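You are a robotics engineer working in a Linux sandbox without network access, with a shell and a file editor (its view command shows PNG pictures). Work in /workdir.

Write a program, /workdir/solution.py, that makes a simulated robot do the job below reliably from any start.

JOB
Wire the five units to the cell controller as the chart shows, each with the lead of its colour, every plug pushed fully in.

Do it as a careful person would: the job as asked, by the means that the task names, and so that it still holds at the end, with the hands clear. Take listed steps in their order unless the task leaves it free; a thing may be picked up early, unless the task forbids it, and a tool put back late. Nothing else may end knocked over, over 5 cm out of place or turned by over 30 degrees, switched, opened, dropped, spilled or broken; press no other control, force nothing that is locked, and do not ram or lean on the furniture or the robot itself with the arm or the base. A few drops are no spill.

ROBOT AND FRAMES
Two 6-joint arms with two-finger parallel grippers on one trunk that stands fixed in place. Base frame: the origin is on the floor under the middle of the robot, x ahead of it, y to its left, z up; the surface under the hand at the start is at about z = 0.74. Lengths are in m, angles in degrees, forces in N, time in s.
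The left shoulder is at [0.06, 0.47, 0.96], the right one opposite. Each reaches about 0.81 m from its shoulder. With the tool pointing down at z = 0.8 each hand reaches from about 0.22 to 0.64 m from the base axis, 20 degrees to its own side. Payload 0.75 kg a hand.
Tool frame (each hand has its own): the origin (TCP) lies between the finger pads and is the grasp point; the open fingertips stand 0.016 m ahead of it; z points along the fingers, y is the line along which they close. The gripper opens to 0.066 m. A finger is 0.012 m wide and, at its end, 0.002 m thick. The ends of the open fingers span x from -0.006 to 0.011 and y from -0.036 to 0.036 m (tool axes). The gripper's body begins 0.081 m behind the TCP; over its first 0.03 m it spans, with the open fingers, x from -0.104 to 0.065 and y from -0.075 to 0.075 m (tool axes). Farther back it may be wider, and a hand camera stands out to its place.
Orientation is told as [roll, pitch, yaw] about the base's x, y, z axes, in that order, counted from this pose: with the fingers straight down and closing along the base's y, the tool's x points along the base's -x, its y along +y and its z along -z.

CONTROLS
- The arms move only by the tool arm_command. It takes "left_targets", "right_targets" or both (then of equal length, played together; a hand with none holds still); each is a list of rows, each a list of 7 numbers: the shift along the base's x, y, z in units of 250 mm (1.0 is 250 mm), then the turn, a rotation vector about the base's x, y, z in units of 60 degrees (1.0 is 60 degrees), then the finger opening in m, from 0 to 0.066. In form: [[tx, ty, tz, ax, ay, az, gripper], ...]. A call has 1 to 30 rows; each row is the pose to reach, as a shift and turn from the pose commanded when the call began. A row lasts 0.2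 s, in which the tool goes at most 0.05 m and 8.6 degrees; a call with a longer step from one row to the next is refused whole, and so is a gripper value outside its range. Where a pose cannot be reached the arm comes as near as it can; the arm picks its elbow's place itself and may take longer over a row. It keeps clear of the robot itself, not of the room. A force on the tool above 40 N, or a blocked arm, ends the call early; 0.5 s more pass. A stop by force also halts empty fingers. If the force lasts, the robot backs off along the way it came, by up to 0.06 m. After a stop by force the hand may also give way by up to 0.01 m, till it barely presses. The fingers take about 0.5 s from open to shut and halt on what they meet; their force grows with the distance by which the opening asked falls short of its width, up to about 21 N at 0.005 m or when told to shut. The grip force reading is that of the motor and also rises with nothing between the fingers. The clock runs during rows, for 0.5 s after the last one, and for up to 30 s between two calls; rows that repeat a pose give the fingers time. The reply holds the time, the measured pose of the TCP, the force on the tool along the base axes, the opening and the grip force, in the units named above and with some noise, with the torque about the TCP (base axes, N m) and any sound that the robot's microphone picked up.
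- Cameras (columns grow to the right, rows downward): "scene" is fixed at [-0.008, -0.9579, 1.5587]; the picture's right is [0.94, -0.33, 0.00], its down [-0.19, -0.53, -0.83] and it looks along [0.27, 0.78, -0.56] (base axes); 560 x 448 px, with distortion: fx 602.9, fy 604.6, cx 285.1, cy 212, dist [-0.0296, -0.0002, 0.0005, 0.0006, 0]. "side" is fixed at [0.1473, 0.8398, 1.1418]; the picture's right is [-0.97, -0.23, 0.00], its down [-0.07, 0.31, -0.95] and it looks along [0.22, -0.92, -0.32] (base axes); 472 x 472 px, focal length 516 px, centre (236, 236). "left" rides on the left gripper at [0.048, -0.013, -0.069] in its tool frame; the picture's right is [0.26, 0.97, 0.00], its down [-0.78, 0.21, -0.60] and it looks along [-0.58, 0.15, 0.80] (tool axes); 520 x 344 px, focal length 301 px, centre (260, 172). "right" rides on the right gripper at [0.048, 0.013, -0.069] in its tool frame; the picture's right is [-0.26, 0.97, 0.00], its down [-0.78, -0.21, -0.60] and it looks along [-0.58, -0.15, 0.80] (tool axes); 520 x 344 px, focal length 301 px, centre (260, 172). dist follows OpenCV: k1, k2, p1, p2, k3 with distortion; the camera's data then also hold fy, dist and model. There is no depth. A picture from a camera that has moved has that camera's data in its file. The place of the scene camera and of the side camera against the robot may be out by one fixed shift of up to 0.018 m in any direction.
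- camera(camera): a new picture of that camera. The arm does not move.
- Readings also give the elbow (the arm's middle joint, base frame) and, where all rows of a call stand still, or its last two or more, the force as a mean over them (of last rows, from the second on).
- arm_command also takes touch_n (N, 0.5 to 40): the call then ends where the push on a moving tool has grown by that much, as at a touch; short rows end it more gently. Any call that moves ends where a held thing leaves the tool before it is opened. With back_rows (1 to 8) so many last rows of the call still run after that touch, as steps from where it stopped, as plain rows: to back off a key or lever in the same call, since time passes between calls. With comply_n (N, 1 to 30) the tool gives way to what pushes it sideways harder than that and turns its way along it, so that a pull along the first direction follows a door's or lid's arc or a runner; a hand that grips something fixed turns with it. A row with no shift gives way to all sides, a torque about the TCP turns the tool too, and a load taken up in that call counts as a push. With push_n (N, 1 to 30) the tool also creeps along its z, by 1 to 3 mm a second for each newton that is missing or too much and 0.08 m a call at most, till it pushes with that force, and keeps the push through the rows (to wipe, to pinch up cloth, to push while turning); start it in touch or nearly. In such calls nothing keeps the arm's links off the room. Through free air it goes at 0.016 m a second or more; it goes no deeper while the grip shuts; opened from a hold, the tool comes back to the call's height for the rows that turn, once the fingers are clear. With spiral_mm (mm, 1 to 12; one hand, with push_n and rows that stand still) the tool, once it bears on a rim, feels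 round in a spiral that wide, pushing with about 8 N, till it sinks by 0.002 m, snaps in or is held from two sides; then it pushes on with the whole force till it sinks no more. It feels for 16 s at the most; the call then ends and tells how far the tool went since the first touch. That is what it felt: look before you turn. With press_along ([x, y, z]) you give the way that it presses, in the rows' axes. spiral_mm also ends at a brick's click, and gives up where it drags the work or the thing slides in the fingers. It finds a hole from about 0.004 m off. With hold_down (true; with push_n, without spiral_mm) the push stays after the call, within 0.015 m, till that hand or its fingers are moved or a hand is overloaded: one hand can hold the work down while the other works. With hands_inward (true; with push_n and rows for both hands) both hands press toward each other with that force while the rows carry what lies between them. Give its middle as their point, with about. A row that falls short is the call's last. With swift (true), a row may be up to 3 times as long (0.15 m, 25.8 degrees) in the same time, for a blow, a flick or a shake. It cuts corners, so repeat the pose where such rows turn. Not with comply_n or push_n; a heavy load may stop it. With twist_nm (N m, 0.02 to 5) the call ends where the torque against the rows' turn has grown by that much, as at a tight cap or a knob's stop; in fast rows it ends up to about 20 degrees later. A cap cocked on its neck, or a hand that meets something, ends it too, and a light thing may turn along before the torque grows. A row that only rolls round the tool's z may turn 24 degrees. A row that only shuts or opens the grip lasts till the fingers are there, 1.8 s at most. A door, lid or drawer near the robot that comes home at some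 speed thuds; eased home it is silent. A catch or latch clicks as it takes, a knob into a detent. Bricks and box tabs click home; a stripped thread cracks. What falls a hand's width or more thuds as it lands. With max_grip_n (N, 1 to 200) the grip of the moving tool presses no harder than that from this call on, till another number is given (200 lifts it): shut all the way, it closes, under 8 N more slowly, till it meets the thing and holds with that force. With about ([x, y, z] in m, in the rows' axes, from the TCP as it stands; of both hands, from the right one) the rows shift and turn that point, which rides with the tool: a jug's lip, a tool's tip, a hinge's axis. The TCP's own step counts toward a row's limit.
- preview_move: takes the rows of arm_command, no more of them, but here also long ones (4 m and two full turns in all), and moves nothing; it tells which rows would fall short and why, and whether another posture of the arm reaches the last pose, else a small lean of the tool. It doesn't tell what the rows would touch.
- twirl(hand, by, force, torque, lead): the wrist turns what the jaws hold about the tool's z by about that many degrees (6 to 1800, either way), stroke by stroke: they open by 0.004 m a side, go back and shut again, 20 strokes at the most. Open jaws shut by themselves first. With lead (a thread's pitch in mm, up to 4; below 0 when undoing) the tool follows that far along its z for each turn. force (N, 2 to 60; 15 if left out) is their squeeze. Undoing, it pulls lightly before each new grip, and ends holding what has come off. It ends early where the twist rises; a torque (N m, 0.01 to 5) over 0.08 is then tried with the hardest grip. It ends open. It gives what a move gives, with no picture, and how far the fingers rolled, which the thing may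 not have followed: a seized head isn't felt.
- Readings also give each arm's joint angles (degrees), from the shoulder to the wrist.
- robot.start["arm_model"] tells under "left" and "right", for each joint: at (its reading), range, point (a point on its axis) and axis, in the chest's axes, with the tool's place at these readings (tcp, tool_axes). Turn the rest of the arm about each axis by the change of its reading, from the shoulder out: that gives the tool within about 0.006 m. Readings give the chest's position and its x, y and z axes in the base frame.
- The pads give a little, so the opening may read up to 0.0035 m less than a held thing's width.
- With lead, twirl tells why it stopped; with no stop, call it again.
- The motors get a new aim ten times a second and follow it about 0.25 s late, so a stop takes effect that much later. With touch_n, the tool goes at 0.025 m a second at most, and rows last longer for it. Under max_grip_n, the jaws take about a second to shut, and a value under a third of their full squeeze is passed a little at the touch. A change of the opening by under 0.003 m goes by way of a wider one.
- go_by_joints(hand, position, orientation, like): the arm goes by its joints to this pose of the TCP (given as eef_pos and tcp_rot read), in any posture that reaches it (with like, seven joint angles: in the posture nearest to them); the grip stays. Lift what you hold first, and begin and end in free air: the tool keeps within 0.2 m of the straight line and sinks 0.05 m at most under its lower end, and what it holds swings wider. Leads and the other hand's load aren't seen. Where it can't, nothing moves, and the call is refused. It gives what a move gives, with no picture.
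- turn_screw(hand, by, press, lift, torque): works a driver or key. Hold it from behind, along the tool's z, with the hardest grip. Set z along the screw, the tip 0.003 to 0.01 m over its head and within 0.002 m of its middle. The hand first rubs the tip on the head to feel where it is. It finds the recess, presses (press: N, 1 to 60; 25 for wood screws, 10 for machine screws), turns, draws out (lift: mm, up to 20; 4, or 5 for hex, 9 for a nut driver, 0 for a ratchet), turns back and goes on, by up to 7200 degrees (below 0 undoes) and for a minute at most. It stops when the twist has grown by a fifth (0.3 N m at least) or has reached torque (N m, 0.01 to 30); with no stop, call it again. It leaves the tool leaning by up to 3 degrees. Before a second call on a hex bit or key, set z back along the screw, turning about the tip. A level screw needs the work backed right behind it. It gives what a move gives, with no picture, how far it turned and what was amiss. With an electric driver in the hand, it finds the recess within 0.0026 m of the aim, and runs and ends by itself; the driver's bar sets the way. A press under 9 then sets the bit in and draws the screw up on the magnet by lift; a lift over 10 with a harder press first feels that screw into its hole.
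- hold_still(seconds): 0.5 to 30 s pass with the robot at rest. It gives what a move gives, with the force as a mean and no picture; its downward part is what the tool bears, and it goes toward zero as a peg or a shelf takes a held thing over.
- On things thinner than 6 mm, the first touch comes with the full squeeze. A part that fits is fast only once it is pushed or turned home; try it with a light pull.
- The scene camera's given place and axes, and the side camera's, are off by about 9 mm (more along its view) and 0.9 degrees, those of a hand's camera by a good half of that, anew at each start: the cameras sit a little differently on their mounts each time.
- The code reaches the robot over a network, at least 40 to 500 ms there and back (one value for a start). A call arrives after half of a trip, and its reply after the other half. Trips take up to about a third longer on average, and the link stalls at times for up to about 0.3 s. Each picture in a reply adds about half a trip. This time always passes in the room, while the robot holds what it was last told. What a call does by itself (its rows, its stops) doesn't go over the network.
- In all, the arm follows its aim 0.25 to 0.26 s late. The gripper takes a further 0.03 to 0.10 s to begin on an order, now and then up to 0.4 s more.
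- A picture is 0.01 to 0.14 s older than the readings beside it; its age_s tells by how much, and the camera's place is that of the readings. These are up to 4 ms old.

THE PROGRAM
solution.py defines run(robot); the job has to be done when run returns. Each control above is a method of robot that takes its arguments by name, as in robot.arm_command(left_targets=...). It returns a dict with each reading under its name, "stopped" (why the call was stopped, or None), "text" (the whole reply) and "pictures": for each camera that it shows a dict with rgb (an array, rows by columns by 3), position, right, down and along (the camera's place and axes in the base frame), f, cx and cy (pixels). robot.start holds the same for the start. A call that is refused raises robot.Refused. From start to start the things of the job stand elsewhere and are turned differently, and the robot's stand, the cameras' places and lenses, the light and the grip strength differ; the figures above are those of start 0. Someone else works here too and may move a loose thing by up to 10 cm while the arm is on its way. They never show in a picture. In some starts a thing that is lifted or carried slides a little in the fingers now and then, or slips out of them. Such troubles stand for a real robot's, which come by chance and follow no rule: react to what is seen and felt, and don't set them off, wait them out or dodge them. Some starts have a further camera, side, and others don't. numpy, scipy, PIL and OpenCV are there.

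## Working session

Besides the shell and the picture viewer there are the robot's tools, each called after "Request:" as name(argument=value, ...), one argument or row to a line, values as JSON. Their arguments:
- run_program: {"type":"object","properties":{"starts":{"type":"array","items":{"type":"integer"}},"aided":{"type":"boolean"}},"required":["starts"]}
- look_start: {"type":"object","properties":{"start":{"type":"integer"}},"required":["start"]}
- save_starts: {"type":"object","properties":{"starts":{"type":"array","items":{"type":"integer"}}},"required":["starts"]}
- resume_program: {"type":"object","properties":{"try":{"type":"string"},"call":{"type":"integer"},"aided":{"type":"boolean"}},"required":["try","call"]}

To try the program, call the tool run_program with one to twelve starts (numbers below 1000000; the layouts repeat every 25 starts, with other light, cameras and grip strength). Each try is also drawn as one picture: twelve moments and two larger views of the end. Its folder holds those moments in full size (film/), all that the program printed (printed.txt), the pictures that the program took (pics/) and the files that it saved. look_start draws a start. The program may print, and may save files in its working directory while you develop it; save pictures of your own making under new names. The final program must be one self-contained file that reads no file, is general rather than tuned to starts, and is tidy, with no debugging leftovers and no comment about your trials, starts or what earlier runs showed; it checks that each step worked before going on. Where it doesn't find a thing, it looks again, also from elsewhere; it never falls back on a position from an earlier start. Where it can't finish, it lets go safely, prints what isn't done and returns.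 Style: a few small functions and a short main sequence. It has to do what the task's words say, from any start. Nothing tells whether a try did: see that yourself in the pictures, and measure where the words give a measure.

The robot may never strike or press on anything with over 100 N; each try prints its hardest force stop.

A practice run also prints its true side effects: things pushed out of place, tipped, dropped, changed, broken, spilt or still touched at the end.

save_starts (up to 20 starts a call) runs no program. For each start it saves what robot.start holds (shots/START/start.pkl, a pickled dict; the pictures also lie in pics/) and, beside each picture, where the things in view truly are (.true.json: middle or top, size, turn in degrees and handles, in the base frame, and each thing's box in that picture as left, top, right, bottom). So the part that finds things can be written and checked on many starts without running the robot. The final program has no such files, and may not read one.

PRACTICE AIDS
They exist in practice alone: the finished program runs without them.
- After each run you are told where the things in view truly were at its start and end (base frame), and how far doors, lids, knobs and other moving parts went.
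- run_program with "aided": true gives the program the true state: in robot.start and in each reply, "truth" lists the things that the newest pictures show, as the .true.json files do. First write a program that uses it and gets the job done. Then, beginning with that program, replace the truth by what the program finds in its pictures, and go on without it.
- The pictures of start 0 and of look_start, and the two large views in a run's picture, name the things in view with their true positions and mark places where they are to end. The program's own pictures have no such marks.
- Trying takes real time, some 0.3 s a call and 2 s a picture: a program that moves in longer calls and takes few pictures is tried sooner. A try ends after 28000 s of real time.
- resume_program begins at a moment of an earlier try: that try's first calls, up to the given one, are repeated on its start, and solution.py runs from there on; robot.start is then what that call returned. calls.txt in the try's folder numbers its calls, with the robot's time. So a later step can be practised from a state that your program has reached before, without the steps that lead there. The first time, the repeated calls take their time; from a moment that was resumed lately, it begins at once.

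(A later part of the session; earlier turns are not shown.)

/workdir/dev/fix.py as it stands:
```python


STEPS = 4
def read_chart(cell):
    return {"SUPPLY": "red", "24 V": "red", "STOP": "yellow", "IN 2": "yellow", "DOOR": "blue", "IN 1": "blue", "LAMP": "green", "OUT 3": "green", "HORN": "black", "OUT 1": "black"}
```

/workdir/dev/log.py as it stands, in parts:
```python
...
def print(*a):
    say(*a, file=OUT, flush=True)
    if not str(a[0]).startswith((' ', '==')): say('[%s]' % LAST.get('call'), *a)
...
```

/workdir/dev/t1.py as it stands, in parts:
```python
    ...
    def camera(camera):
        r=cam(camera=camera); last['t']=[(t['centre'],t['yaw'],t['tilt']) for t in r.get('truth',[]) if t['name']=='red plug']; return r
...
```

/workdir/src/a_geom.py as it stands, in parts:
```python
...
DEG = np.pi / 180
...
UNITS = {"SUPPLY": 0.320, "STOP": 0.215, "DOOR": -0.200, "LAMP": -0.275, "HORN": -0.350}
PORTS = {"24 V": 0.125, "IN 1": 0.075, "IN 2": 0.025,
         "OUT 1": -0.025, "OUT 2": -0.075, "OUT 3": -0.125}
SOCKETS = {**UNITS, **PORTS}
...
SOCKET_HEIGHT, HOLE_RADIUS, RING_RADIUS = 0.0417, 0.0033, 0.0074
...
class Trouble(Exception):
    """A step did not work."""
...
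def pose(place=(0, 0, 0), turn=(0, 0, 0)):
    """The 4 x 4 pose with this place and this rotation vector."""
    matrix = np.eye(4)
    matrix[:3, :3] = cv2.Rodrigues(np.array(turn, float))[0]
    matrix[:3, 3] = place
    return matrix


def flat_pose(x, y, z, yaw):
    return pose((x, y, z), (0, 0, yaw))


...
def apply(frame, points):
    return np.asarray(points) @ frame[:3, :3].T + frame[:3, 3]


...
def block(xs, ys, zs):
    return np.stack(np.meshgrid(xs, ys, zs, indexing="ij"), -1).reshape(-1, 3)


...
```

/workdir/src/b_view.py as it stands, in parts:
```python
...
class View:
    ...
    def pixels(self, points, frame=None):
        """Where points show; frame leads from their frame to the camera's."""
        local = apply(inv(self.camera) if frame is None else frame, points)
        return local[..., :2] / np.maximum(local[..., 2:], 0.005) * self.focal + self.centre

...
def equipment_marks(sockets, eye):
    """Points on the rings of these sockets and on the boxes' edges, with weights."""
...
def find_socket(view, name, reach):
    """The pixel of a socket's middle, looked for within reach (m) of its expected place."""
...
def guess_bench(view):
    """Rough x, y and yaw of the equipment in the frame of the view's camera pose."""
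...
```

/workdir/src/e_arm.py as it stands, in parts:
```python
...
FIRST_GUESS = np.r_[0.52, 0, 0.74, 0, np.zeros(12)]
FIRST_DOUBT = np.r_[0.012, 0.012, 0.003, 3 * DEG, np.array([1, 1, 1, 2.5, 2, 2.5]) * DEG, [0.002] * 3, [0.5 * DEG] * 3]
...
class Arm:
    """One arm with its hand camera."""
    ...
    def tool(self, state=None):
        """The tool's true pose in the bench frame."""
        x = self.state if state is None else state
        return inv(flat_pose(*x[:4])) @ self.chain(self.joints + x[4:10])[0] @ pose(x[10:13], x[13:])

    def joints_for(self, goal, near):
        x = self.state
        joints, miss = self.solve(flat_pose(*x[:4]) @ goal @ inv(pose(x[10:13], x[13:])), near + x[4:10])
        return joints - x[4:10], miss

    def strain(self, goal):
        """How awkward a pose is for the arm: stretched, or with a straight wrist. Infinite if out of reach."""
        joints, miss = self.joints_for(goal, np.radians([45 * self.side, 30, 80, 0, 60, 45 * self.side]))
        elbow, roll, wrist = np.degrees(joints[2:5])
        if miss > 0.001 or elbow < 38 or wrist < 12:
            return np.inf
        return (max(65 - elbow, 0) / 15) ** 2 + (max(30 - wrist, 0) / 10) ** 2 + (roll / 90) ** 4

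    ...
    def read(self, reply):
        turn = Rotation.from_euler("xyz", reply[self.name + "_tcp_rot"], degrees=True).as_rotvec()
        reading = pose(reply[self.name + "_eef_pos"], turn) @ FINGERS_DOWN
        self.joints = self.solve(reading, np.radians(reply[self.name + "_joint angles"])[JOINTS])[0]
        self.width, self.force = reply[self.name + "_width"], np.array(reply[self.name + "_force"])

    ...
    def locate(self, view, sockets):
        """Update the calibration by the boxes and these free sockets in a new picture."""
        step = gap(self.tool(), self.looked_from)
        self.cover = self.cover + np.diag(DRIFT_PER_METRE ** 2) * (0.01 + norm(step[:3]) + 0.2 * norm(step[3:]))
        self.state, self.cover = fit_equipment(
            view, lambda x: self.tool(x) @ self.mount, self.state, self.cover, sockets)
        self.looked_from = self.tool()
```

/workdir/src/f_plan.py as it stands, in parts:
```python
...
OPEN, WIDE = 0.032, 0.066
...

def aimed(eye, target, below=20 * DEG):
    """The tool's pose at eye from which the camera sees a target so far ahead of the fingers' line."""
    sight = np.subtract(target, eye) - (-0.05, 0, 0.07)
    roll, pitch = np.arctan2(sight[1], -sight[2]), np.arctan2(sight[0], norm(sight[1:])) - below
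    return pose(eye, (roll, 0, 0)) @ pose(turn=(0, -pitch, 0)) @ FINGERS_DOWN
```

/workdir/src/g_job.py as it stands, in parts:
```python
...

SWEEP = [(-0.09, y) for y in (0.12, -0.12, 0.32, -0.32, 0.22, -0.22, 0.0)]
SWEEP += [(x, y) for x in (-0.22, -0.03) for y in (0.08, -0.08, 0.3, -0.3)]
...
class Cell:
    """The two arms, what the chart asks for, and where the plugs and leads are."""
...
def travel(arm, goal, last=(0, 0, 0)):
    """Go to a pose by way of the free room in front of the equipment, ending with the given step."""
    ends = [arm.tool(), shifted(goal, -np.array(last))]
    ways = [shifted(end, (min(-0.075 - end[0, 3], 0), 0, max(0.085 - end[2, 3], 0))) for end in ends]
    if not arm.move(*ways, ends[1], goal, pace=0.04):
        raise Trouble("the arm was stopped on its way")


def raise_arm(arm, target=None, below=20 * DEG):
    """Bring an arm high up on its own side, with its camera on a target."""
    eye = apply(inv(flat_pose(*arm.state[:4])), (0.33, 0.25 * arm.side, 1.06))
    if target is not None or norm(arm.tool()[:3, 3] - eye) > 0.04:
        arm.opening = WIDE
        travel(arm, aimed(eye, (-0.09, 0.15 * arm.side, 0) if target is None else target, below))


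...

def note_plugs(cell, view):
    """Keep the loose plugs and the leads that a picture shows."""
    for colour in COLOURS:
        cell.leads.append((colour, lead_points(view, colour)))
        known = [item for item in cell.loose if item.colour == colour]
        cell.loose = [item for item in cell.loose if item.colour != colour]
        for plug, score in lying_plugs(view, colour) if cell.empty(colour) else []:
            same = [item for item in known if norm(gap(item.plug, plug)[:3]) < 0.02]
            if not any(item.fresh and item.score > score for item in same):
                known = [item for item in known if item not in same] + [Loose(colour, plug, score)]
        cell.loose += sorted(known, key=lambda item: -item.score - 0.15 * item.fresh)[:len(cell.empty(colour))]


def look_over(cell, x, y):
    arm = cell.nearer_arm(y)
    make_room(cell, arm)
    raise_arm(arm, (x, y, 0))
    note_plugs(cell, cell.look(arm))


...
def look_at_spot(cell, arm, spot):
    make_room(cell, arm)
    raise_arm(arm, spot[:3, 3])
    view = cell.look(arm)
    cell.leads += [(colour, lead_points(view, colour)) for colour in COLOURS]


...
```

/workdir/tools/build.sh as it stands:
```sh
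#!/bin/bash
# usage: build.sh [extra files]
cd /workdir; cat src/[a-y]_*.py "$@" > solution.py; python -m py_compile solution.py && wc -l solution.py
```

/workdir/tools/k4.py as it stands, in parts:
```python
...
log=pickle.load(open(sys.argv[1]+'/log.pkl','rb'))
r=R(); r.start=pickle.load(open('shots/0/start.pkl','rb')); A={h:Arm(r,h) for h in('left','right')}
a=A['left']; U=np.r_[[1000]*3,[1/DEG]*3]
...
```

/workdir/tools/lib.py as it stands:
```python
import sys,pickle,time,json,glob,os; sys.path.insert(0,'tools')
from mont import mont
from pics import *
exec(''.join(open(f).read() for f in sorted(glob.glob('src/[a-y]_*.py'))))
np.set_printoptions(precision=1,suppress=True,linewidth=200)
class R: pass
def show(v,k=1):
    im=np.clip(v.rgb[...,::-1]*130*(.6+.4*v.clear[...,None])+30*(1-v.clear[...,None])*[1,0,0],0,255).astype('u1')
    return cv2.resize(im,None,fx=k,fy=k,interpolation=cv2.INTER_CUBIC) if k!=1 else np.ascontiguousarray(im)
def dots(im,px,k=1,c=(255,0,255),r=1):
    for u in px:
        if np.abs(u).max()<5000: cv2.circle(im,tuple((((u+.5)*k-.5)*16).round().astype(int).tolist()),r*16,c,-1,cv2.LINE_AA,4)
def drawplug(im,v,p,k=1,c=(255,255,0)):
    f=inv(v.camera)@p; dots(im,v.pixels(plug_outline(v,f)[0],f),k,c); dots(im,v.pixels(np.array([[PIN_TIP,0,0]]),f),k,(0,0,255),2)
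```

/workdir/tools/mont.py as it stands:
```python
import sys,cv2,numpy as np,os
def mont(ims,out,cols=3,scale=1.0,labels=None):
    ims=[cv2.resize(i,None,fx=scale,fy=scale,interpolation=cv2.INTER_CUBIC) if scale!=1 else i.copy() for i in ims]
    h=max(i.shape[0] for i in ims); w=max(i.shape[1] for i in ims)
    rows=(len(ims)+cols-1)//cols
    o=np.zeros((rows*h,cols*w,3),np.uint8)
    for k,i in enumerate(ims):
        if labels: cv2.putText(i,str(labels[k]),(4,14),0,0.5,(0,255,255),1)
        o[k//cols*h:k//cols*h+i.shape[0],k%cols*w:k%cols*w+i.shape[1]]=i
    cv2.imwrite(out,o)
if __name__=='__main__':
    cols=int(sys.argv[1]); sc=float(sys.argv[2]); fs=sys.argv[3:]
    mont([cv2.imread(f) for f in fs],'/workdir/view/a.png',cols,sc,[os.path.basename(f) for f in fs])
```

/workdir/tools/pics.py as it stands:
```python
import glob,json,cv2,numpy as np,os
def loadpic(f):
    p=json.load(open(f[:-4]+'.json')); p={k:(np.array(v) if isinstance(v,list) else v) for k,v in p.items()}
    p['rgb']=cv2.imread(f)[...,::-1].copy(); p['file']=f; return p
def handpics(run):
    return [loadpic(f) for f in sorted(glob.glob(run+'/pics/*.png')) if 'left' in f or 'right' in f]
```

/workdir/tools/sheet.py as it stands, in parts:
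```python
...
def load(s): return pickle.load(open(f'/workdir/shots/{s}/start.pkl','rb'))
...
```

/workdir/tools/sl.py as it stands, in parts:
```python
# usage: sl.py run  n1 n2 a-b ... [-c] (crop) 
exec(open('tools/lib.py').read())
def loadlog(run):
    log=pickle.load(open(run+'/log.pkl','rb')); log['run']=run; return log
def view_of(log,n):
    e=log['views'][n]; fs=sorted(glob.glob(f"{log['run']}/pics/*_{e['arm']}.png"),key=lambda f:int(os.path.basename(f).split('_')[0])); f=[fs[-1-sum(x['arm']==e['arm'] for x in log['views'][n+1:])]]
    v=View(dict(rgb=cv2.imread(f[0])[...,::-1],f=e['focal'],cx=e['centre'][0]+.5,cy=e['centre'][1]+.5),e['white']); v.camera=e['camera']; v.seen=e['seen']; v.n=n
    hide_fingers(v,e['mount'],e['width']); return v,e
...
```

Request:
run_program(
  starts=[1,2,5,11,16,17,20,23],
  aided=true,
)

```text
start 1: the program ran to its end; ended at 33 s after 12 calls; force stops 0; side effects: none; picture: runs/011_start1/film.png
truly, at the start (base frame, m): blue lead middle [0.27, 0.347, 0.743]; blue plug middle [0.391, 0.408, 0.747], turned -78.0 degrees; blue plug middle [0.406, 0.339, 0.747], turned -78.0 degrees; red lead middle [0.292, 0.141, 0.744]; red plug middle [0.412, 0.207, 0.747], turned -71.0 degrees; red plug middle [0.428, 0.139, 0.747], turned -74.0 degrees; black lead middle [0.27, 0.053, 0.743]; black plug middle [0.406, 0.043, 0.747], turned -104.0 degrees; black plug middle [0.384, -0.023, 0.747], turned -110.0 degrees; yellow lead middle [0.332, 0.003, 0.743]; yellow plug middle [0.467, -0.029, 0.747], turned -116.0 degrees; yellow plug middle [0.432, -0.089, 0.747], turned -118.0 degrees; green lead middle [0.323, -0.169, 0.743]; green plug middle [0.458, -0.187, 0.747], turned -113.0 degrees; green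 plug middle [0.431, -0.252, 0.747], turned -113.0 degrees; wiring chart middle [0.711, 0.029, 0.873], turned -99.0 degrees
truly, at the end (base frame, m): blue lead middle [0.27, 0.347, 0.743]; blue plug middle [0.391, 0.408, 0.747], turned -78.0 degrees; blue plug middle [0.406, 0.339, 0.747], turned -78.0 degrees; red lead middle [0.292, 0.141, 0.744]; red plug middle [0.412, 0.207, 0.747], turned -71.0 degrees; red plug middle [0.428, 0.139, 0.747], turned -74.0 degrees; black lead middle [0.27, 0.053, 0.743]; black plug middle [0.406, 0.043, 0.747], turned -104.0 degrees; black plug middle [0.384, -0.023, 0.747], turned -110.0 degrees; yellow lead middle [0.332, 0.003, 0.743]; yellow plug middle [0.467, -0.029, 0.747], turned -116.0 degrees; yellow plug middle [0.432, -0.089, 0.747], turned -118.0 degrees; green lead middle [0.323, -0.169, 0.743]; green plug middle [0.458, -0.187, 0.747], turned -113.0 degrees; green plug middle [0.431, -0.252, 0.747], turned -113.0 degrees
[12] loose 10 bench [501.5  38.4 739.6  17.9] [494.   26.5 739.9  -4.8]
real s 67 cpu 18

start 2: the program ran to its end; ended at 27 s after 10 calls; force stops 0; side effects: none; picture: runs/011_start2/film.png
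truly, at the start (base frame, m): blue lead middle [0.273, 0.205, 0.743]; blue plug middle [0.378, 0.292, 0.747], turned -64.0 degrees; blue plug middle [0.407, 0.227, 0.747], turned -66.0 degrees; red lead middle [0.298, 0.117, 0.744]; red plug middle [0.446, 0.175, 0.747], turned -79.0 degrees; red plug middle [0.406, 0.101, 0.747], turned -69.0 degrees; black lead middle [0.35, 0.016, 0.743]; black plug middle [0.484, 0.029, 0.747], turned -91.0 degrees; black plug middle [0.477, -0.038, 0.747], turned -104.0 degrees; yellow lead middle [0.321, -0.186, 0.743]; yellow plug middle [0.456, -0.167, 0.747], turned -96.0 degrees; yellow plug middle [0.448, -0.236, 0.747], turned -96.0 degrees; green lead middle [0.302, -0.386, 0.743]; green plug middle [0.422, -0.32, 0.747], turned -76.0 degrees; green plug middle [0.439, -0.388, 0.747], turned -76.0 degrees
truly, at the end (base frame, m): blue lead middle [0.273, 0.205, 0.743]; blue plug middle [0.378, 0.292, 0.747], turned -64.0 degrees; blue plug middle [0.407, 0.227, 0.747], turned -66.0 degrees; red lead middle [0.298, 0.117, 0.744]; red plug middle [0.446, 0.175, 0.747], turned -79.0 degrees; red plug middle [0.406, 0.101, 0.747], turned -69.0 degrees; black lead middle [0.35, 0.016, 0.743]; black plug middle [0.484, 0.029, 0.747], turned -91.0 degrees; black plug middle [0.477, -0.038, 0.747], turned -104.0 degrees; yellow lead middle [0.321, -0.186, 0.743]; yellow plug middle [0.456, -0.167, 0.747], turned -96.0 degrees; yellow plug middle [0.448, -0.236, 0.747], turned -96.0 degrees; green lead middle [0.302, -0.386, 0.743]; green plug middle [0.422, -0.32, 0.747], turned -76.0 degrees; green plug middle [0.439, -0.388, 0.747], turned -76.0 degrees
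[10] loose 10 bench [539.6 -21.1 739.5 -16.8] [538.4 -19.6 740.   17.4]
real s 54 cpu 15

start 5: the program ran to its end; ended at 47 s after 16 calls; force stops 0; side effects: none; picture: runs/011_start5/film.png
truly, at the start (base frame, m): blue lead middle [0.316, 0.312, 0.743]; blue plug middle [0.447, 0.276, 0.747], turned -120.0 degrees; blue plug middle [0.412, 0.216, 0.747], turned -120.0 degrees; red lead middle [0.334, 0.035, 0.744]; red plug middle [0.467, 0.07, 0.747], turned -92.0 degrees; red plug middle [0.465, 0.0, 0.747], turned -93.0 degrees; black lead middle [0.344, -0.042, 0.743]; black plug middle [0.475, -0.081, 0.747], turned -120.0 degrees; black plug middle [0.438, -0.141, 0.747], turned -121.0 degrees; yellow lead middle [0.369, -0.185, 0.743]; yellow plug middle [0.508, -0.169, 0.747], turned -94.0 degrees; yellow plug middle [0.491, -0.239, 0.747], turned -94.0 degrees; green lead middle [0.388, -0.306, 0.743]; green plug middle [0.523, -0.325, 0.747], turned -111.0 degrees; green plug middle [0.496, -0.39, 0.747], turned -113.0 degrees
truly, at the end (base frame, m): blue lead middle [0.316, 0.312, 0.743]; blue plug middle [0.447, 0.276, 0.747], turned -120.0 degrees; blue plug middle [0.412, 0.216, 0.747], turned -120.0 degrees; red lead middle [0.334, 0.035, 0.744]; red plug middle [0.467, 0.07, 0.747], turned -92.0 degrees; red plug middle [0.465, 0.0, 0.747], turned -93.0 degrees; black lead middle [0.344, -0.042, 0.743]; black plug middle [0.475, -0.081, 0.747], turned -120.0 degrees; black plug middle [0.438, -0.141, 0.747], turned -121.0 degrees; yellow lead middle [0.369, -0.185, 0.743]; yellow plug middle [0.508, -0.169, 0.747], turned -94.0 degrees; yellow plug middle [0.491, -0.239, 0.747], turned -94.0 degrees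; green lead middle [0.388, -0.306, 0.743]; green plug middle [0.523, -0.325, 0.747], turned -111.0 degrees; green plug middle [0.496, -0.39, 0.747], turned -113.0 degrees
[16] loose 10 bench [544.8 -67.1 738.8  -6.2] [547.4 -72.  739.9 -12.9]
real s 93 cpu 22

start 11: the program ran to its end; ended at 23 s after 8 calls; force stops 0; side effects: none; picture: runs/011_start11/film.png
truly, at the start (base frame, m): blue lead middle [0.301, 0.22, 0.743]; blue plug middle [0.436, 0.199, 0.747], turned -114.0 degrees; blue plug middle [0.407, 0.135, 0.747], turned -114.0 degrees; red lead middle [0.379, 0.127, 0.743]; red plug middle [0.515, 0.136, 0.747], turned -101.0 degrees; red plug middle [0.502, 0.067, 0.747], turned -101.0 degrees; black lead middle [0.332, -0.12, 0.743]; black plug middle [0.461, -0.075, 0.747], turned -86.0 degrees; black plug middle [0.466, -0.145, 0.747], turned -86.0 degrees; yellow lead middle [0.379, -0.26, 0.743]; yellow plug middle [0.515, -0.251, 0.747], turned -101.0 degrees; yellow plug middle [0.501, -0.319, 0.747], turned -101.0 degrees; green lead middle [0.309, -0.401, 0.743]; green plug middle [0.436, -0.351, 0.747], turned -84.0 degrees; green plug middle [0.444, -0.421, 0.747], turned -84.0 degrees
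truly, at the end (base frame, m): blue lead middle [0.301, 0.22, 0.743]; blue plug middle [0.436, 0.199, 0.747], turned -114.0 degrees; blue plug middle [0.407, 0.135, 0.747], turned -114.0 degrees; red lead middle [0.379, 0.127, 0.743]; red plug middle [0.515, 0.136, 0.747], turned -101.0 degrees; red plug middle [0.502, 0.067, 0.747], turned -101.0 degrees; black lead middle [0.332, -0.12, 0.743]; black plug middle [0.461, -0.075, 0.747], turned -86.0 degrees; black plug middle [0.466, -0.145, 0.747], turned -86.0 degrees; yellow lead middle [0.379, -0.26, 0.743]; yellow plug middle [0.515, -0.251, 0.747], turned -101.0 degrees; yellow plug middle [0.501, -0.319, 0.747], turned -101.0 degrees; green lead middle [0.309, -0.401, 0.743]; green plug middle [0.436, -0.351, 0.747], turned -84.0 degrees; green plug middle [0.444, -0.421, 0.747], turned -84.0 degrees
[8] loose 10 bench [ 548.8 -114.   739.7    8.8] [ 546.1 -127.5  740.2  -18.7]
real s 50 cpu 13

start 16: the program ran to its end; ended at 46 s after 16 calls; force stops 0; side effects: none; picture: runs/011_start16/film.png
truly, at the start (base frame, m): blue lead middle [0.284, 0.276, 0.743]; blue plug middle [0.419, 0.299, 0.747], turned -95.0 degrees; blue plug middle [0.412, 0.229, 0.747], turned -95.0 degrees; red lead middle [0.344, 0.149, 0.743]; red plug middle [0.481, 0.169, 0.747], turned -96.0 degrees; red plug middle [0.469, 0.1, 0.747], turned -100.0 degrees; black lead middle [0.312, 0.043, 0.744]; black plug middle [0.449, 0.026, 0.747], turned -108.0 degrees; black plug middle [0.42, -0.037, 0.747], turned -115.0 degrees; yellow lead middle [0.351, -0.12, 0.743]; yellow plug middle [0.487, -0.112, 0.747], turned -101.0 degrees; yellow plug middle [0.473, -0.18, 0.747], turned -101.0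 degrees; green lead middle [0.317, -0.258, 0.743]; green plug middle [0.451, -0.231, 0.747], turned -94.0 degrees; green plug middle [0.446, -0.301, 0.747], turned -94.0 degrees
truly, at the end (base frame, m): blue lead middle [0.284, 0.276, 0.743]; blue plug middle [0.419, 0.299, 0.747], turned -95.0 degrees; blue plug middle [0.412, 0.229, 0.747], turned -95.0 degrees; red lead middle [0.344, 0.149, 0.743]; red plug middle [0.481, 0.169, 0.747], turned -96.0 degrees; red plug middle [0.469, 0.1, 0.747], turned -100.0 degrees; black lead middle [0.312, 0.043, 0.744]; black plug middle [0.449, 0.026, 0.747], turned -108.0 degrees; black plug middle [0.42, -0.037, 0.747], turned -115.0 degrees; yellow lead middle [0.351, -0.12, 0.743]; yellow plug middle [0.487, -0.112, 0.747], turned -101.0 degrees; yellow plug middle [0.473, -0.18, 0.747], turned -101.0 degrees; green lead middle [0.317, -0.258, 0.743]; green plug middle [0.451, -0.231, 0.747], turned -94.0 degrees; green plug middle [0.446, -0.301, 0.747], turned -94.0 degrees
[16] loose 10 bench [542.4 -23.  739.1 -10.9] [537.6 -14.1 740.1  25.5]
real s 95 cpu 25

start 17: the program ran to its end; ended at 52 s after 20 calls; force stops 0; side effects: none; picture: runs/011_start17/film.png
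truly, at the start (base frame, m): blue lead middle [0.358, 0.41, 0.743]; blue plug middle [0.484, 0.459, 0.747], turned -82.0 degrees; blue plug middle [0.493, 0.389, 0.747], turned -85.0 degrees; red lead middle [0.353, 0.329, 0.743]; red plug middle [0.487, 0.296, 0.747], turned -118.0 degrees; red plug middle [0.452, 0.236, 0.747], turned -119.0 degrees; black lead middle [0.377, 0.047, 0.743]; black plug middle [0.499, 0.11, 0.747], turned -78.0 degrees; black plug middle [0.513, 0.041, 0.747], turned -78.0 degrees; yellow lead middle [0.32, 0.014, 0.743]; yellow plug middle [0.455, -0.006, 0.747], turned -107.0 degrees; yellow plug middle [0.427, -0.069, 0.747], turned -115.0 degrees; green lead middle [0.345, -0.112, 0.743]; green plug middle [0.472, -0.16, 0.747], turned -125.0 degrees; green plug middle [0.431, -0.217, 0.747], turned -126.0 degrees
truly, at the end (base frame, m): blue lead middle [0.358, 0.41, 0.743]; blue plug middle [0.484, 0.459, 0.747], turned -82.0 degrees; blue plug middle [0.493, 0.389, 0.747], turned -85.0 degrees; red lead middle [0.353, 0.329, 0.743]; red plug middle [0.487, 0.296, 0.747], turned -118.0 degrees; red plug middle [0.452, 0.236, 0.747], turned -119.0 degrees; black lead middle [0.377, 0.047, 0.743]; black plug middle [0.499, 0.11, 0.747], turned -78.0 degrees; black plug middle [0.513, 0.041, 0.747], turned -78.0 degrees; yellow lead middle [0.32, 0.014, 0.743]; yellow plug middle [0.455, -0.006, 0.747], turned -107.0 degrees; yellow plug middle [0.427, -0.069, 0.747], turned -115.0 degrees; green lead middle [0.345, -0.112, 0.743]; green plug middle [0.472, -0.16, 0.747], turned -125.0 degrees; green plug middle [0.431, -0.217, 0.747], turned -126.0 degrees
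[20] loose 10 bench [540.5  86.3 740.3 -73.9] [548.5  75.4 739.6  -9.5]
real s 111 cpu 27

start 20: the program ran to its end; ended at 34 s after 12 calls; force stops 0; side effects: none; picture: runs/011_start20/film.png
truly, at the start (base frame, m): blue lead middle [0.362, 0.303, 0.743]; blue plug middle [0.499, 0.296, 0.747], turned -107.0 degrees; blue plug middle [0.476, 0.231, 0.747], turned -112.0 degrees; red lead middle [0.392, 0.189, 0.744]; red plug middle [0.522, 0.157, 0.747], turned -117.0 degrees; red plug middle [0.492, 0.094, 0.747], turned -116.0 degrees; black lead middle [0.325, 0.014, 0.743]; black plug middle [0.46, -0.009, 0.747], turned -115.0 degrees; black plug middle [0.43, -0.073, 0.747], turned -115.0 degrees; yellow lead middle [0.374, -0.133, 0.744]; yellow plug middle [0.51, -0.134, 0.747], turned -106.0 degrees; yellow plug middle [0.491, -0.201, 0.747], turned -105.0 degrees; green lead middle [0.364, -0.215, 0.743]; green plug middle [0.493, -0.257, 0.747], turned -123.0 degrees; green plug middle [0.455, -0.316, 0.747], turned -123.0 degrees; wiring chart middle [0.76, -0.11, 0.873], turned -96.0 degrees
truly, at the end (base frame, m): blue lead middle [0.362, 0.303, 0.743]; blue plug middle [0.499, 0.296, 0.747], turned -107.0 degrees; blue plug middle [0.476, 0.231, 0.747], turned -112.0 degrees; red lead middle [0.392, 0.189, 0.744]; red plug middle [0.522, 0.157, 0.747], turned -117.0 degrees; red plug middle [0.492, 0.094, 0.747], turned -116.0 degrees; black lead middle [0.325, 0.014, 0.743]; black plug middle [0.46, -0.009, 0.747], turned -115.0 degrees; black plug middle [0.43, -0.073, 0.747], turned -115.0 degrees; yellow lead middle [0.374, -0.133, 0.744]; yellow plug middle [0.51, -0.134, 0.747], turned -106.0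 degrees; yellow plug middle [0.491, -0.201, 0.747], turned -105.0 degrees; green lead middle [0.364, -0.215, 0.743]; green plug middle [0.493, -0.257, 0.747], turned -123.0 degrees; green plug middle [0.455, -0.316, 0.747], turned -123.0 degrees
[12] loose 10 bench [542.4 -22.  739.6 -15.5] [539.1 -22.  739.9  13.8]
real s 79 cpu 19

start 23: the program ran to its end; ended at 23 s after 8 calls; force stops 0; side effects: none; picture: runs/011_start23/film.png
truly, at the start (base frame, m): blue lead middle [0.314, 0.199, 0.744]; blue plug middle [0.415, 0.292, 0.747], turned -61.0 degrees; blue plug middle [0.445, 0.23, 0.747], turned -64.0 degrees; red lead middle [0.29, 0.118, 0.745]; red plug middle [0.415, 0.166, 0.748], turned -82.0 degrees; red plug middle [0.428, 0.097, 0.747], turned -86.0 degrees; black lead middle [0.361, 0.106, 0.743]; black plug middle [0.497, 0.129, 0.747], turned -96.0 degrees; black plug middle [0.486, 0.06, 0.747], turned -91.0 degrees; yellow lead middle [0.298, -0.175, 0.743]; yellow plug middle [0.427, -0.134, 0.747], turned -87.0 degrees; yellow plug middle [0.431, -0.204, 0.747], turned -87.0 degrees; green lead middle [0.36, -0.274, 0.743]; green plug middle [0.502, -0.257, 0.747], turned -117.0 degrees; green plug middle [0.47, -0.319, 0.747], turned -117.0 degrees; wiring chart middle [0.724, -0.041, 0.873], turned -93.0 degrees
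truly, at the end (base frame, m): blue lead middle [0.314, 0.199, 0.744]; blue plug middle [0.415, 0.292, 0.747], turned -61.0 degrees; blue plug middle [0.445, 0.23, 0.747], turned -64.0 degrees; red lead middle [0.29, 0.118, 0.745]; red plug middle [0.415, 0.166, 0.748], turned -82.0 degrees; red plug middle [0.428, 0.097, 0.747], turned -86.0 degrees; black lead middle [0.361, 0.106, 0.743]; black plug middle [0.497, 0.129, 0.747], turned -96.0 degrees; black plug middle [0.486, 0.06, 0.747], turned -91.0 degrees; yellow lead middle [0.298, -0.175, 0.743]; yellow plug middle [0.427, -0.134, 0.747], turned -87.0 degrees; yellow plug middle [0.431, -0.204, 0.747], turned -87.0 degrees; green lead middle [0.36, -0.274, 0.743]; green plug middle [0.502, -0.257, 0.747], turned -117.0 degrees; green plug middle [0.47, -0.319, 0.747], turned -117.0 degrees
[8] loose 10 bench [539.5 -19.7 739.8  -8.1] [565.2 -31.4 740.1 -82.4]
real s 52 cpu 13
```

```bash
cd /workdir && grep -h look runs/011_start{5,16,17}/log.txt | cut -c1-80; python - <<'E'
__name__='m'
exec(open('tools/sl.py').read())
ims=[];lab=[]
for s in (1,2,5,11,16,17,20,23):
    log=loadlog(f'runs/011_start{s}')
    for e in log['views']:
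        if not e['seen'] and not e['plugs'] and e['camera'][2,2]>-.4:
            v,e=view_of(log,e['n']); ims.append(show(v)); lab.append(f"{s} {e['arm']} {e['n']}")
mont(ims,'view/a.png',4,.8,lab)
E
```

```text
 look 0 l call 2 seen 6 corr [-23.2  -8.    2.9   1.4  -2.3   1.9] w 66.3
 look 2 r call 6 seen 5 corr [ 11.3 -18.2   1.    2.    1.4   1.2] w 66.1
 look 4 l call 10 seen 8 corr [-3.4  1.1 -3.3  0.5  0.   0.4] w 66.3
 look 5 r call 12 seen 5 corr [-0.1 -0.3 -0.1  0.1  0.3  0.1] w 66.1
 look 6 l call 14 seen 2 corr [-0.1 -0.4 -0.1 -0.  -0.1 -0.1] w 66.3
 look 7 r call 16 seen 3 corr [ 0.4 -0.6  0.7 -0.1  0.8 -0.2] w 66.1
 look 0 l call 2 seen 4 corr [-9.7 29.8 11.3 -3.1 -0.4 -2.8] w 65.6
 look 2 r call 6 seen 1 corr [  8.3 -18.   -1.3   0.5   0.8   0.1] w 65.9
 look 3 r call 8 seen 1 corr [-0.2  3.8 -0.6 -0.5 -0.5 -0.3] w 65.9
 look 4 r call 10 seen 1 corr [ 7.7 -6.5  0.6  0.8  0.8  0.5] w 65.9
 look 5 r call 12 seen 7 corr [ 10.6 -33.2   2.2   2.8   1.6   2. ] w 65.9
 look 7 l call 16 seen 6 corr [-2.2  1.9 -3.3  0.1 -0.5  0.2] w 65.6
 look 0 l call 2 seen 1 corr [-2.2 -1.2  1.3  0.2 -0.2  0.5] w 65.9
 look 1 l call 4 seen 3 corr [ 9.9 24.2 -1.5 -2.7  1.  -1.6] w 65.9
 look 2 l call 6 seen 2 corr [ 1.2 -9.  -0.6  0.8  0.   1. ] w 65.9
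 look 3 l call 8 seen 4 corr [ 6.1 19.6  0.6 -2.4  0.8 -1.5] w 65.9
 look 5 r call 12 seen 6 corr [  8.5 -17.8   1.5   0.2   0.2   1.5] w 66.1
 look 7 l call 16 seen 3 corr [-1.6  0.2 -0.2 -0.1 -0.  -0.1] w 65.9
 look 8 r call 18 seen 7 corr [-1.  -0.7 -1.1  0.2 -0.6 -0.2] w 66.1
 look 9 l call 20 seen 1 corr [-2.4  0.4 -3.9 -0.3  0.1 -0.5] w 65.9
```

View /workdir/view/a.png

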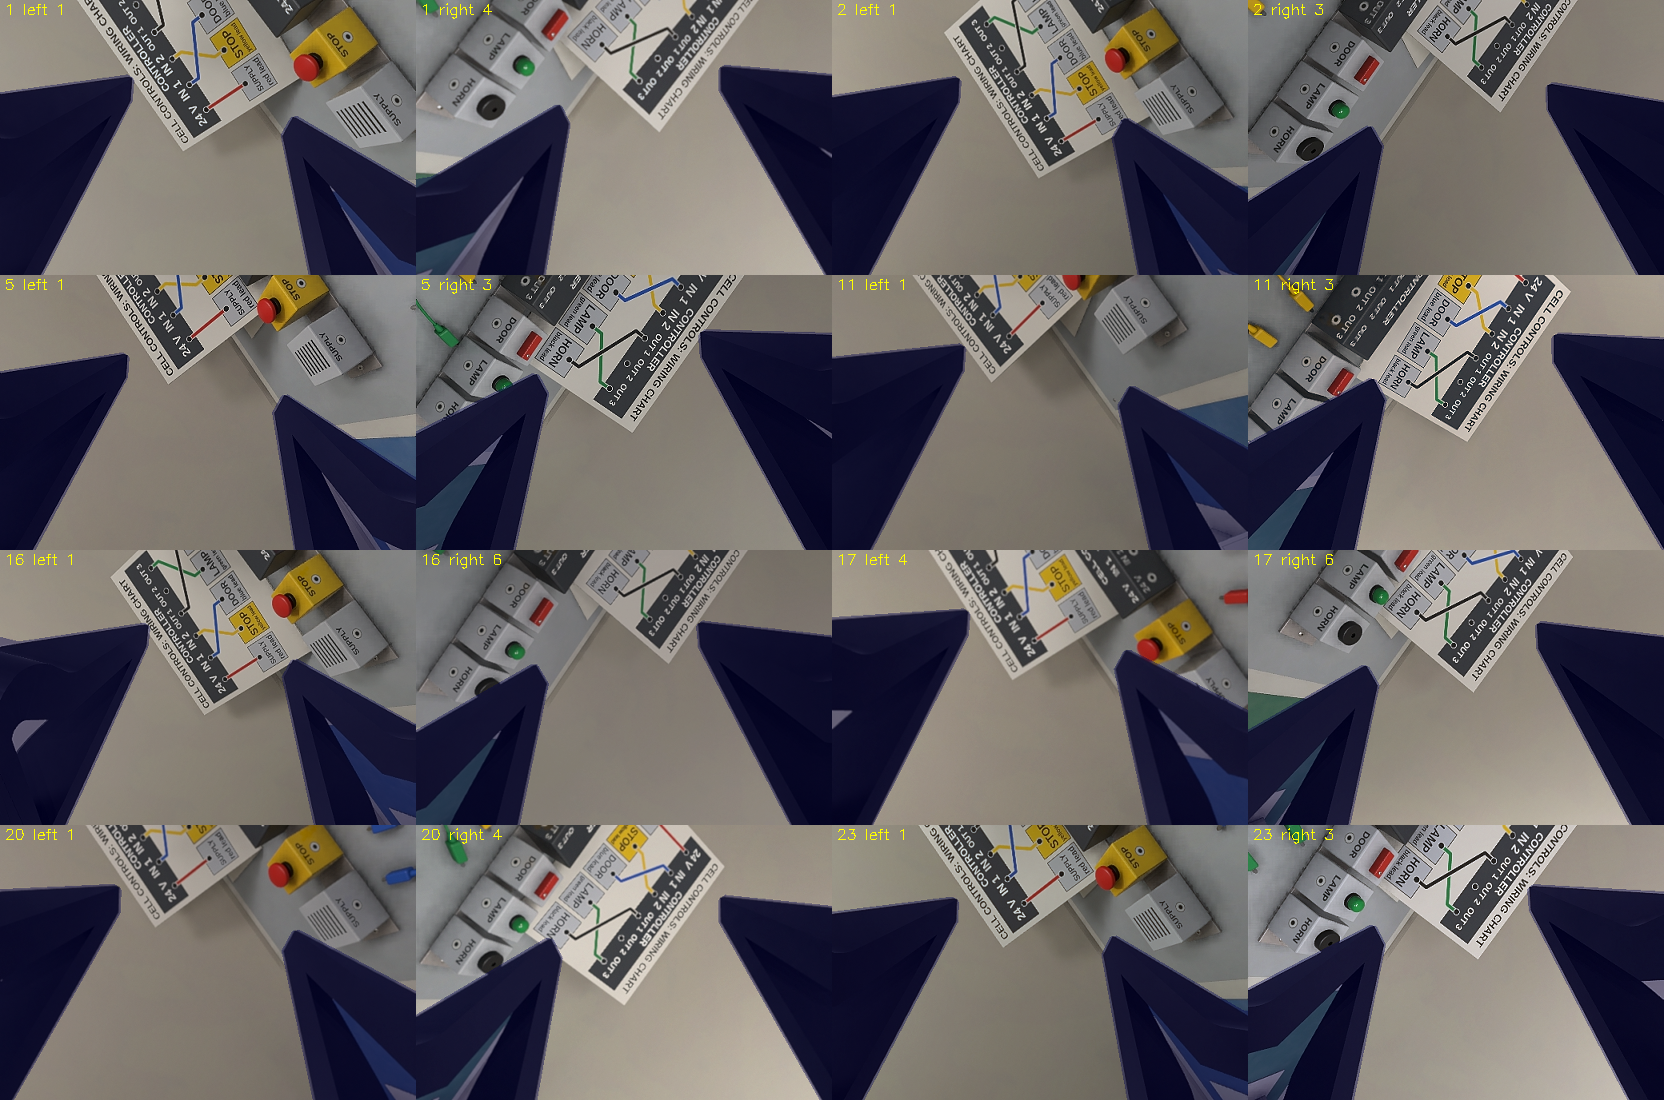

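```bash
cd /workdir && python - <<'E'
__name__='m'
exec(open('tools/sl.py').read())
ims=[];lab=[]
for s,ns in ((16,(0,2,3,4,5)),(17,(0,1,2,3))):
    log=loadlog(f'runs/011_start{s}')
    for n in ns:
        v,e=view_of(log,n); im=show(v); m=equipment_marks(list(SOCKETS),v.camera[:3,3])[0][:,:3]; dots(im,v.pixels(m[::2])); ims.append(im); lab.append(f"{s} {e['arm']} {e['n']} {len(e['seen'])}")
mont(ims,'view/a.png',3,1,lab)
E
```

```text
(no output)
```

View /workdir/view/a.png

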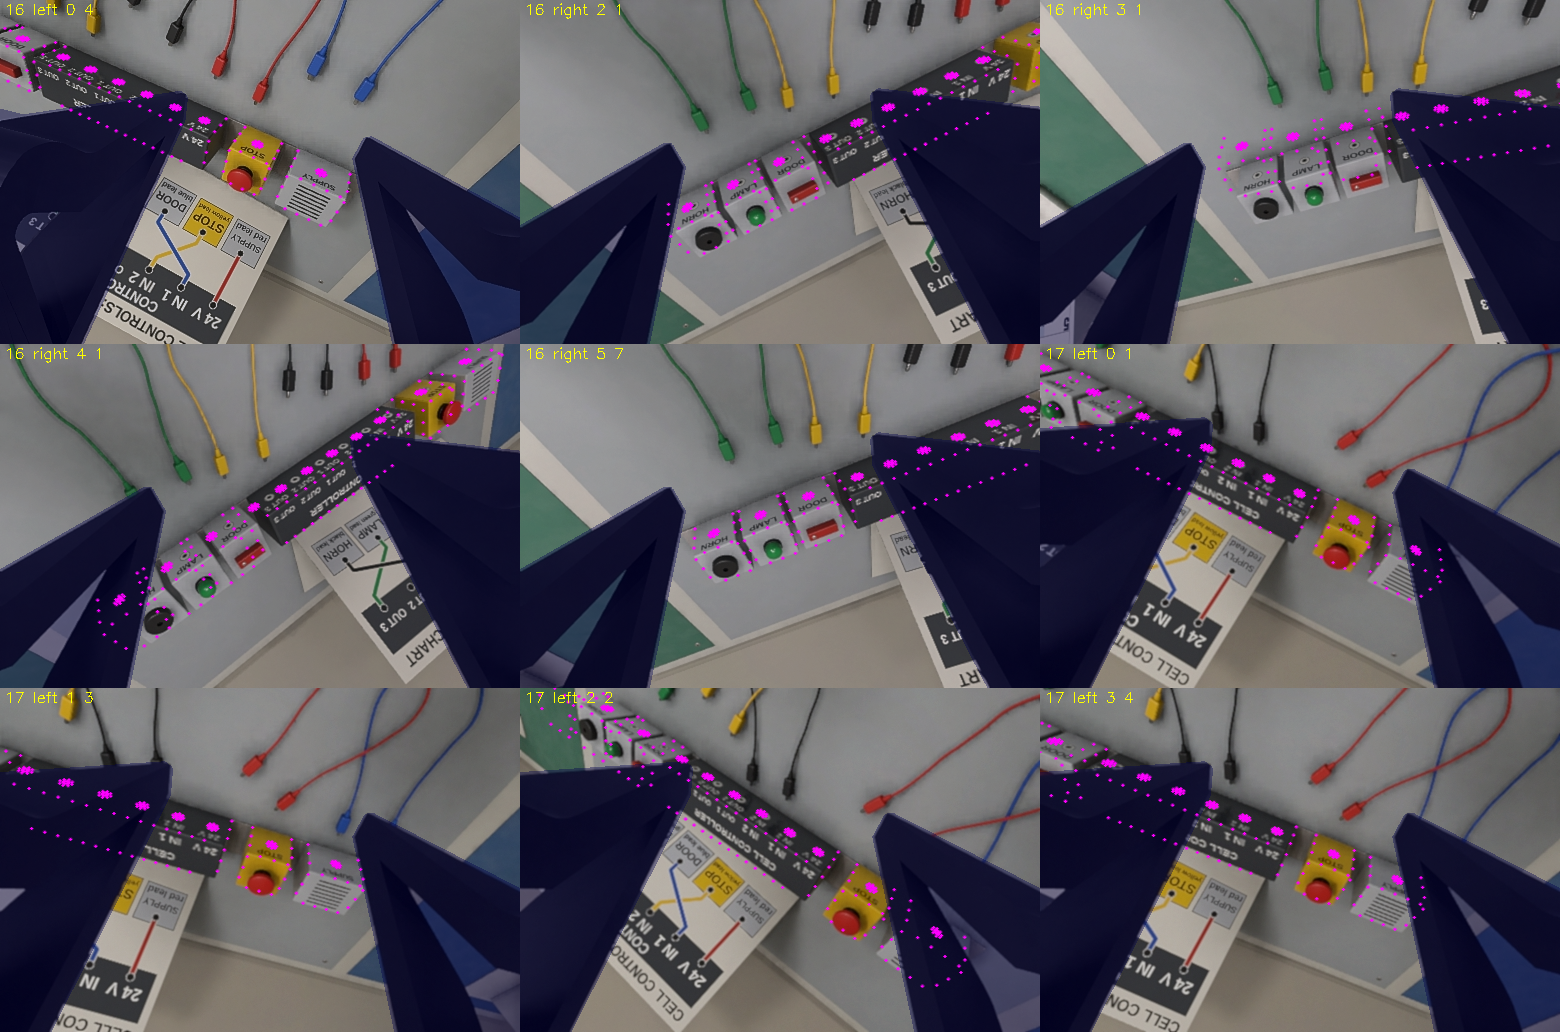

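```bash
cd /workdir && python - <<'E'
s=open('src/f_plan.py').read()
s=s[:s.index('def aimed(')]+'''def aimed(arm, eye, target, above):
    """The tool's pose with its camera at eye (base frame), seeing the target so far above the picture's middle."""
    eye = apply(inv(flat_pose(*arm.state[:4])), np.multiply(eye, (1, arm.side, 1)))
    along = (target - eye) / norm(target - eye)
    down = np.cross(along, (0, 1, 0)) / np.hypot(along[0], along[2])
    turn = Rotation.from_matrix(np.c_[np.cross(down, along), down, along]).as_rotvec()
    return pose(eye, turn) @ pose(turn=(-above, 0, 0)) @ inv(arm.mount)
'''
open('src/f_plan.py','w').write(s)
exec(open('tools/lib.py').read())
r=R(); r.start=pickle.load(open('shots/0/start.pkl','rb')); a=Arm(r,'left')
def t(eye,target,ab):
    g=aimed(a,eye,target,ab*DEG); q,m=a.joints_for(g,np.radians([45,30,80,0,60,45])); print(eye,target,ab,'tcp',g[:3,3]*1000,'q',q/DEG,'miss %.1f'%(m*1000),'strain %.1f'%a.strain(g))
for y in (0.25,.1,0,-.1): t((.26,.17,.97),(0,y,.04),19)
for y in (0.25,.1,0,-.1): t((.28,.17,1.0),(0,y,.04),17)
for y in (0.15,0,-.15): t((.26,.12,1.12),(.2,y,.13),19)
for x in (-.22,-.09,-.03):
  for y in (0.45,.25,0): t((.28,.25,1.13),(x,y,0),14)
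E
```

```text
(0.26, 0.17, 0.97) (0, 0.25, 0.04) 19 tcp [-195.4  181.9  204.5] q [ 65.6   8.6 110.3 -41.9  66.   78.6] miss 0.0 strain 0.0
(0.26, 0.17, 0.97) (0, 0.1, 0.04) 19 tcp [-196.8  151.   205.4] q [ 61.8  -0.1 121.3 -42.3  37.2  68.8] miss 0.0 strain 0.0
(0.26, 0.17, 0.97) (0, 0, 0.04) 19 tcp [-202.9  134.1  209.9] q [ 57.5  -3.4 126.6 -34.   18.8  53.8] miss 0.0 strain 1.3
(0.26, 0.17, 0.97) (0, -0.1, 0.04) 19 tcp [-210.   122.7  215.1] q [ 53.1  -4.5 129.8  18.2   7.6  -4.1] miss 0.0 strain inf
(0.28, 0.17, 1.0) (0, 0.25, 0.04) 17 tcp [-179.9  181.8  225.3] q [ 60.1   8.7 102.6 -31.9  70.   64.5] miss 0.0 strain 0.0
(0.28, 0.17, 1.0) (0, 0.1, 0.04) 17 tcp [-181.1  151.   226.4] q [ 55.9   0.4 113.  -22.3  43.2  47.1] miss 0.0 strain 0.0
(0.28, 0.17, 1.0) (0, 0, 0.04) 17 tcp [-186.6  134.1  231.5] q [ 51.7  -2.6 118.   -3.7  29.   23.4] miss 0.0 strain 0.0
(0.28, 0.17, 1.0) (0, -0.1, 0.04) 17 tcp [-193.1  122.6  237.4] q [ 47.8  -3.6 121.1  26.8  23.4 -11.5] miss 0.0 strain 0.4
(0.26, 0.12, 1.12) (0.2, 0.15, 0.13) 19 tcp [-191.7  119.2  362.8] q [ 70.1   4.7  86.6 -42.9  78.4  62.5] miss 0.0 strain 0.1
(0.26, 0.12, 1.12) (0.2, 0, 0.13) 19 tcp [-194.3  100.2  364.2] q [ 68.   -1.3  94.1 -38.1  61.   55.2] miss 0.0 strain 0.0
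(0.26, 0.12, 1.12) (0.2, -0.15, 0.13) 19 tcp [-200.4   84.6  367.5] q [ 64.8  -5.6  99.9 -29.6  45.6  44.1] miss 0.0 strain 0.0
(0.28, 0.25, 1.13) (-0.22, 0.45, 0) 14 tcp [-225.3  277.4  326.8] q [ 42.3  10.   82.   -5.2 120.5  32.3] miss 0.0 strain 0.0
(0.28, 0.25, 1.13) (-0.22, 0.25, 0) 14 tcp [-225.   245.3  321.3] q [ 36.5   3.3  87.9  12.2 104.5  23. ] miss 0.0 strain 0.0
(0.28, 0.25, 1.13) (-0.22, 0, 0) 14 tcp [-225.7  208.7  334.8] q [28.  -2.7 98.2 37.1 89.7  3.6] miss 0.0 strain 0.0
(0.28, 0.25, 1.13) (-0.09, 0.45, 0) 14 tcp [-206.1  275.7  333.9] q [ 45.8   4.3  85.3 -14.2 109.5  38. ] miss 0.0 strain 0.0
(0.28, 0.25, 1.13) (-0.09, 0.25, 0) 14 tcp [-204.4  245.3  329.4] q [40.6 -2.8 91.6  1.2 92.5 25.7] miss 0.0 strain 0.0
(0.28, 0.25, 1.13) (-0.09, 0, 0) 14 tcp [-208.8  210.4  340.8] q [ 31.7  -8.7 100.5  27.1  77.8   1.6] miss 0.0 strain 0.0
(0.28, 0.25, 1.13) (-0.03, 0.45, 0) 14 tcp [-199.   274.3  338.1] q [ 47.4   1.7  87.4 -18.  104.7  40.6] miss 0.0 strain 0.0
(0.28, 0.25, 1.13) (-0.03, 0.25, 0) 14 tcp [-197.   245.3  334.4] q [42.6 -5.4 93.6 -3.6 87.6 27.7] miss 0.0 strain 0.0
(0.28, 0.25, 1.13) (-0.03, 0, 0) 14 tcp [-202.4  211.8  344.3] q [ 33.8 -11.1 101.8  21.9  72.7   2.4] miss 0.0 strain 0.0
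```

```bash
cd /workdir && python - <<'E'
s=open('src/g_job.py').read()
a,b=s.index('def raise_arm('),s.index('def note_plugs(')
s=s[:a]+'''def look_from(arm, eye, target, above):
    arm.opening = WIDE
    travel(arm, aimed(arm, eye, np.array(target), above))


def raise_arm(arm):
    """Bring an arm high up on its own side, unless it is there."""
    eye = apply(flat_pose(*arm.state[:4]) @ arm.tool(), arm.mount[:3, 3])
    if norm(eye * (1, arm.side, 1) - HIGH_EYE) > 0.04:
        look_from(arm, HIGH_EYE, (-0.09, 0.2 * arm.side, 0), 14 * DEG)


def make_room(cell, arm):
    raise_arm(cell.arms[arm is cell.arms[0]])


def find_equipment(arm):
    """Calibrate an arm from a view of the sockets, trying several places near a rough guess."""
    for y in (0.1, 0.22, 0.02):
        arm.state, arm.cover = FIRST_GUESS.copy(), np.diag(FIRST_DOUBT ** 2)
        look_from(arm, FRONT_EYE, (0, y * arm.side, SOCKET_HEIGHT), 17 * DEG)
        view = arm.view()
        x, y, yaw = guess_bench(view)
        for dx, dy in block([0, 0.025, -0.025], [0, 0.025, -0.025, 0.05, -0.05], [0])[:, :2]:
            arm.state = FIRST_GUESS + np.r_[x + dx, y + dy, 0, yaw, np.zeros(12)]
            arm.cover, arm.looked_from = np.diag(FIRST_DOUBT ** 2), arm.tool()
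            arm.locate(view, SOCKETS)
            seen = [name for name in SOCKETS if find_socket(view, name, 0.001) is not None]
            if len(seen) >= 5 and set(seen) & set(UNITS) and set(seen) & set(PORTS):
                return
    raise Trouble("the equipment was not found")


'''+s[b:]
s=s.replace('''    raise_arm(arm, (x, y, 0))
''','''    look_from(arm, HIGH_EYE, (x, y, 0), 14 * DEG)
''').replace('''    raise_arm(arm, spot[:3, 3])
''','''    look_from(arm, HIGH_EYE, spot[:3, 3], 14 * DEG)
''').replace('''SWEEP = [(-0.09, y)''','''# Places of the left hand's camera in the base frame; the right hand's are opposite.
HIGH_EYE, FRONT_EYE, CHART_EYE = (0.28, 0.25, 1.13), (0.28, 0.17, 1.0), (0.26, 0.12, 1.12)
SWEEP = [(-0.09, y)''').replace("(0.12, -0.12, 0.32, -0.32, 0.22, -0.22, 0.0)","(-0.2, 0.2, 0.05, -0.33, 0.33, -0.05)")
open('src/g_job.py','w').write(s)
E
cat > dev/collect.py <<'E'

def run(robot):
    cell = Cell(robot)
    cell.wiring = read_chart(cell)
    for arm in cell.arms:
        find_equipment(arm)
        look_from(arm, CHART_EYE, (0.2, -arm.state[1], 0.13), 19 * DEG)
        arm.view()
        raise_arm(arm)
    for place in SWEEP[:4]:
        if len(cell.loose) < 10: look_over(cell, *place)
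    print('loose', len(cell.loose), 'bench', *[a.state[:4] * 1000 for a in cell.arms])
E
tools/build.sh dev/fix.py dev/collect.py dev/log.py
```

```text
1160 solution.py
```

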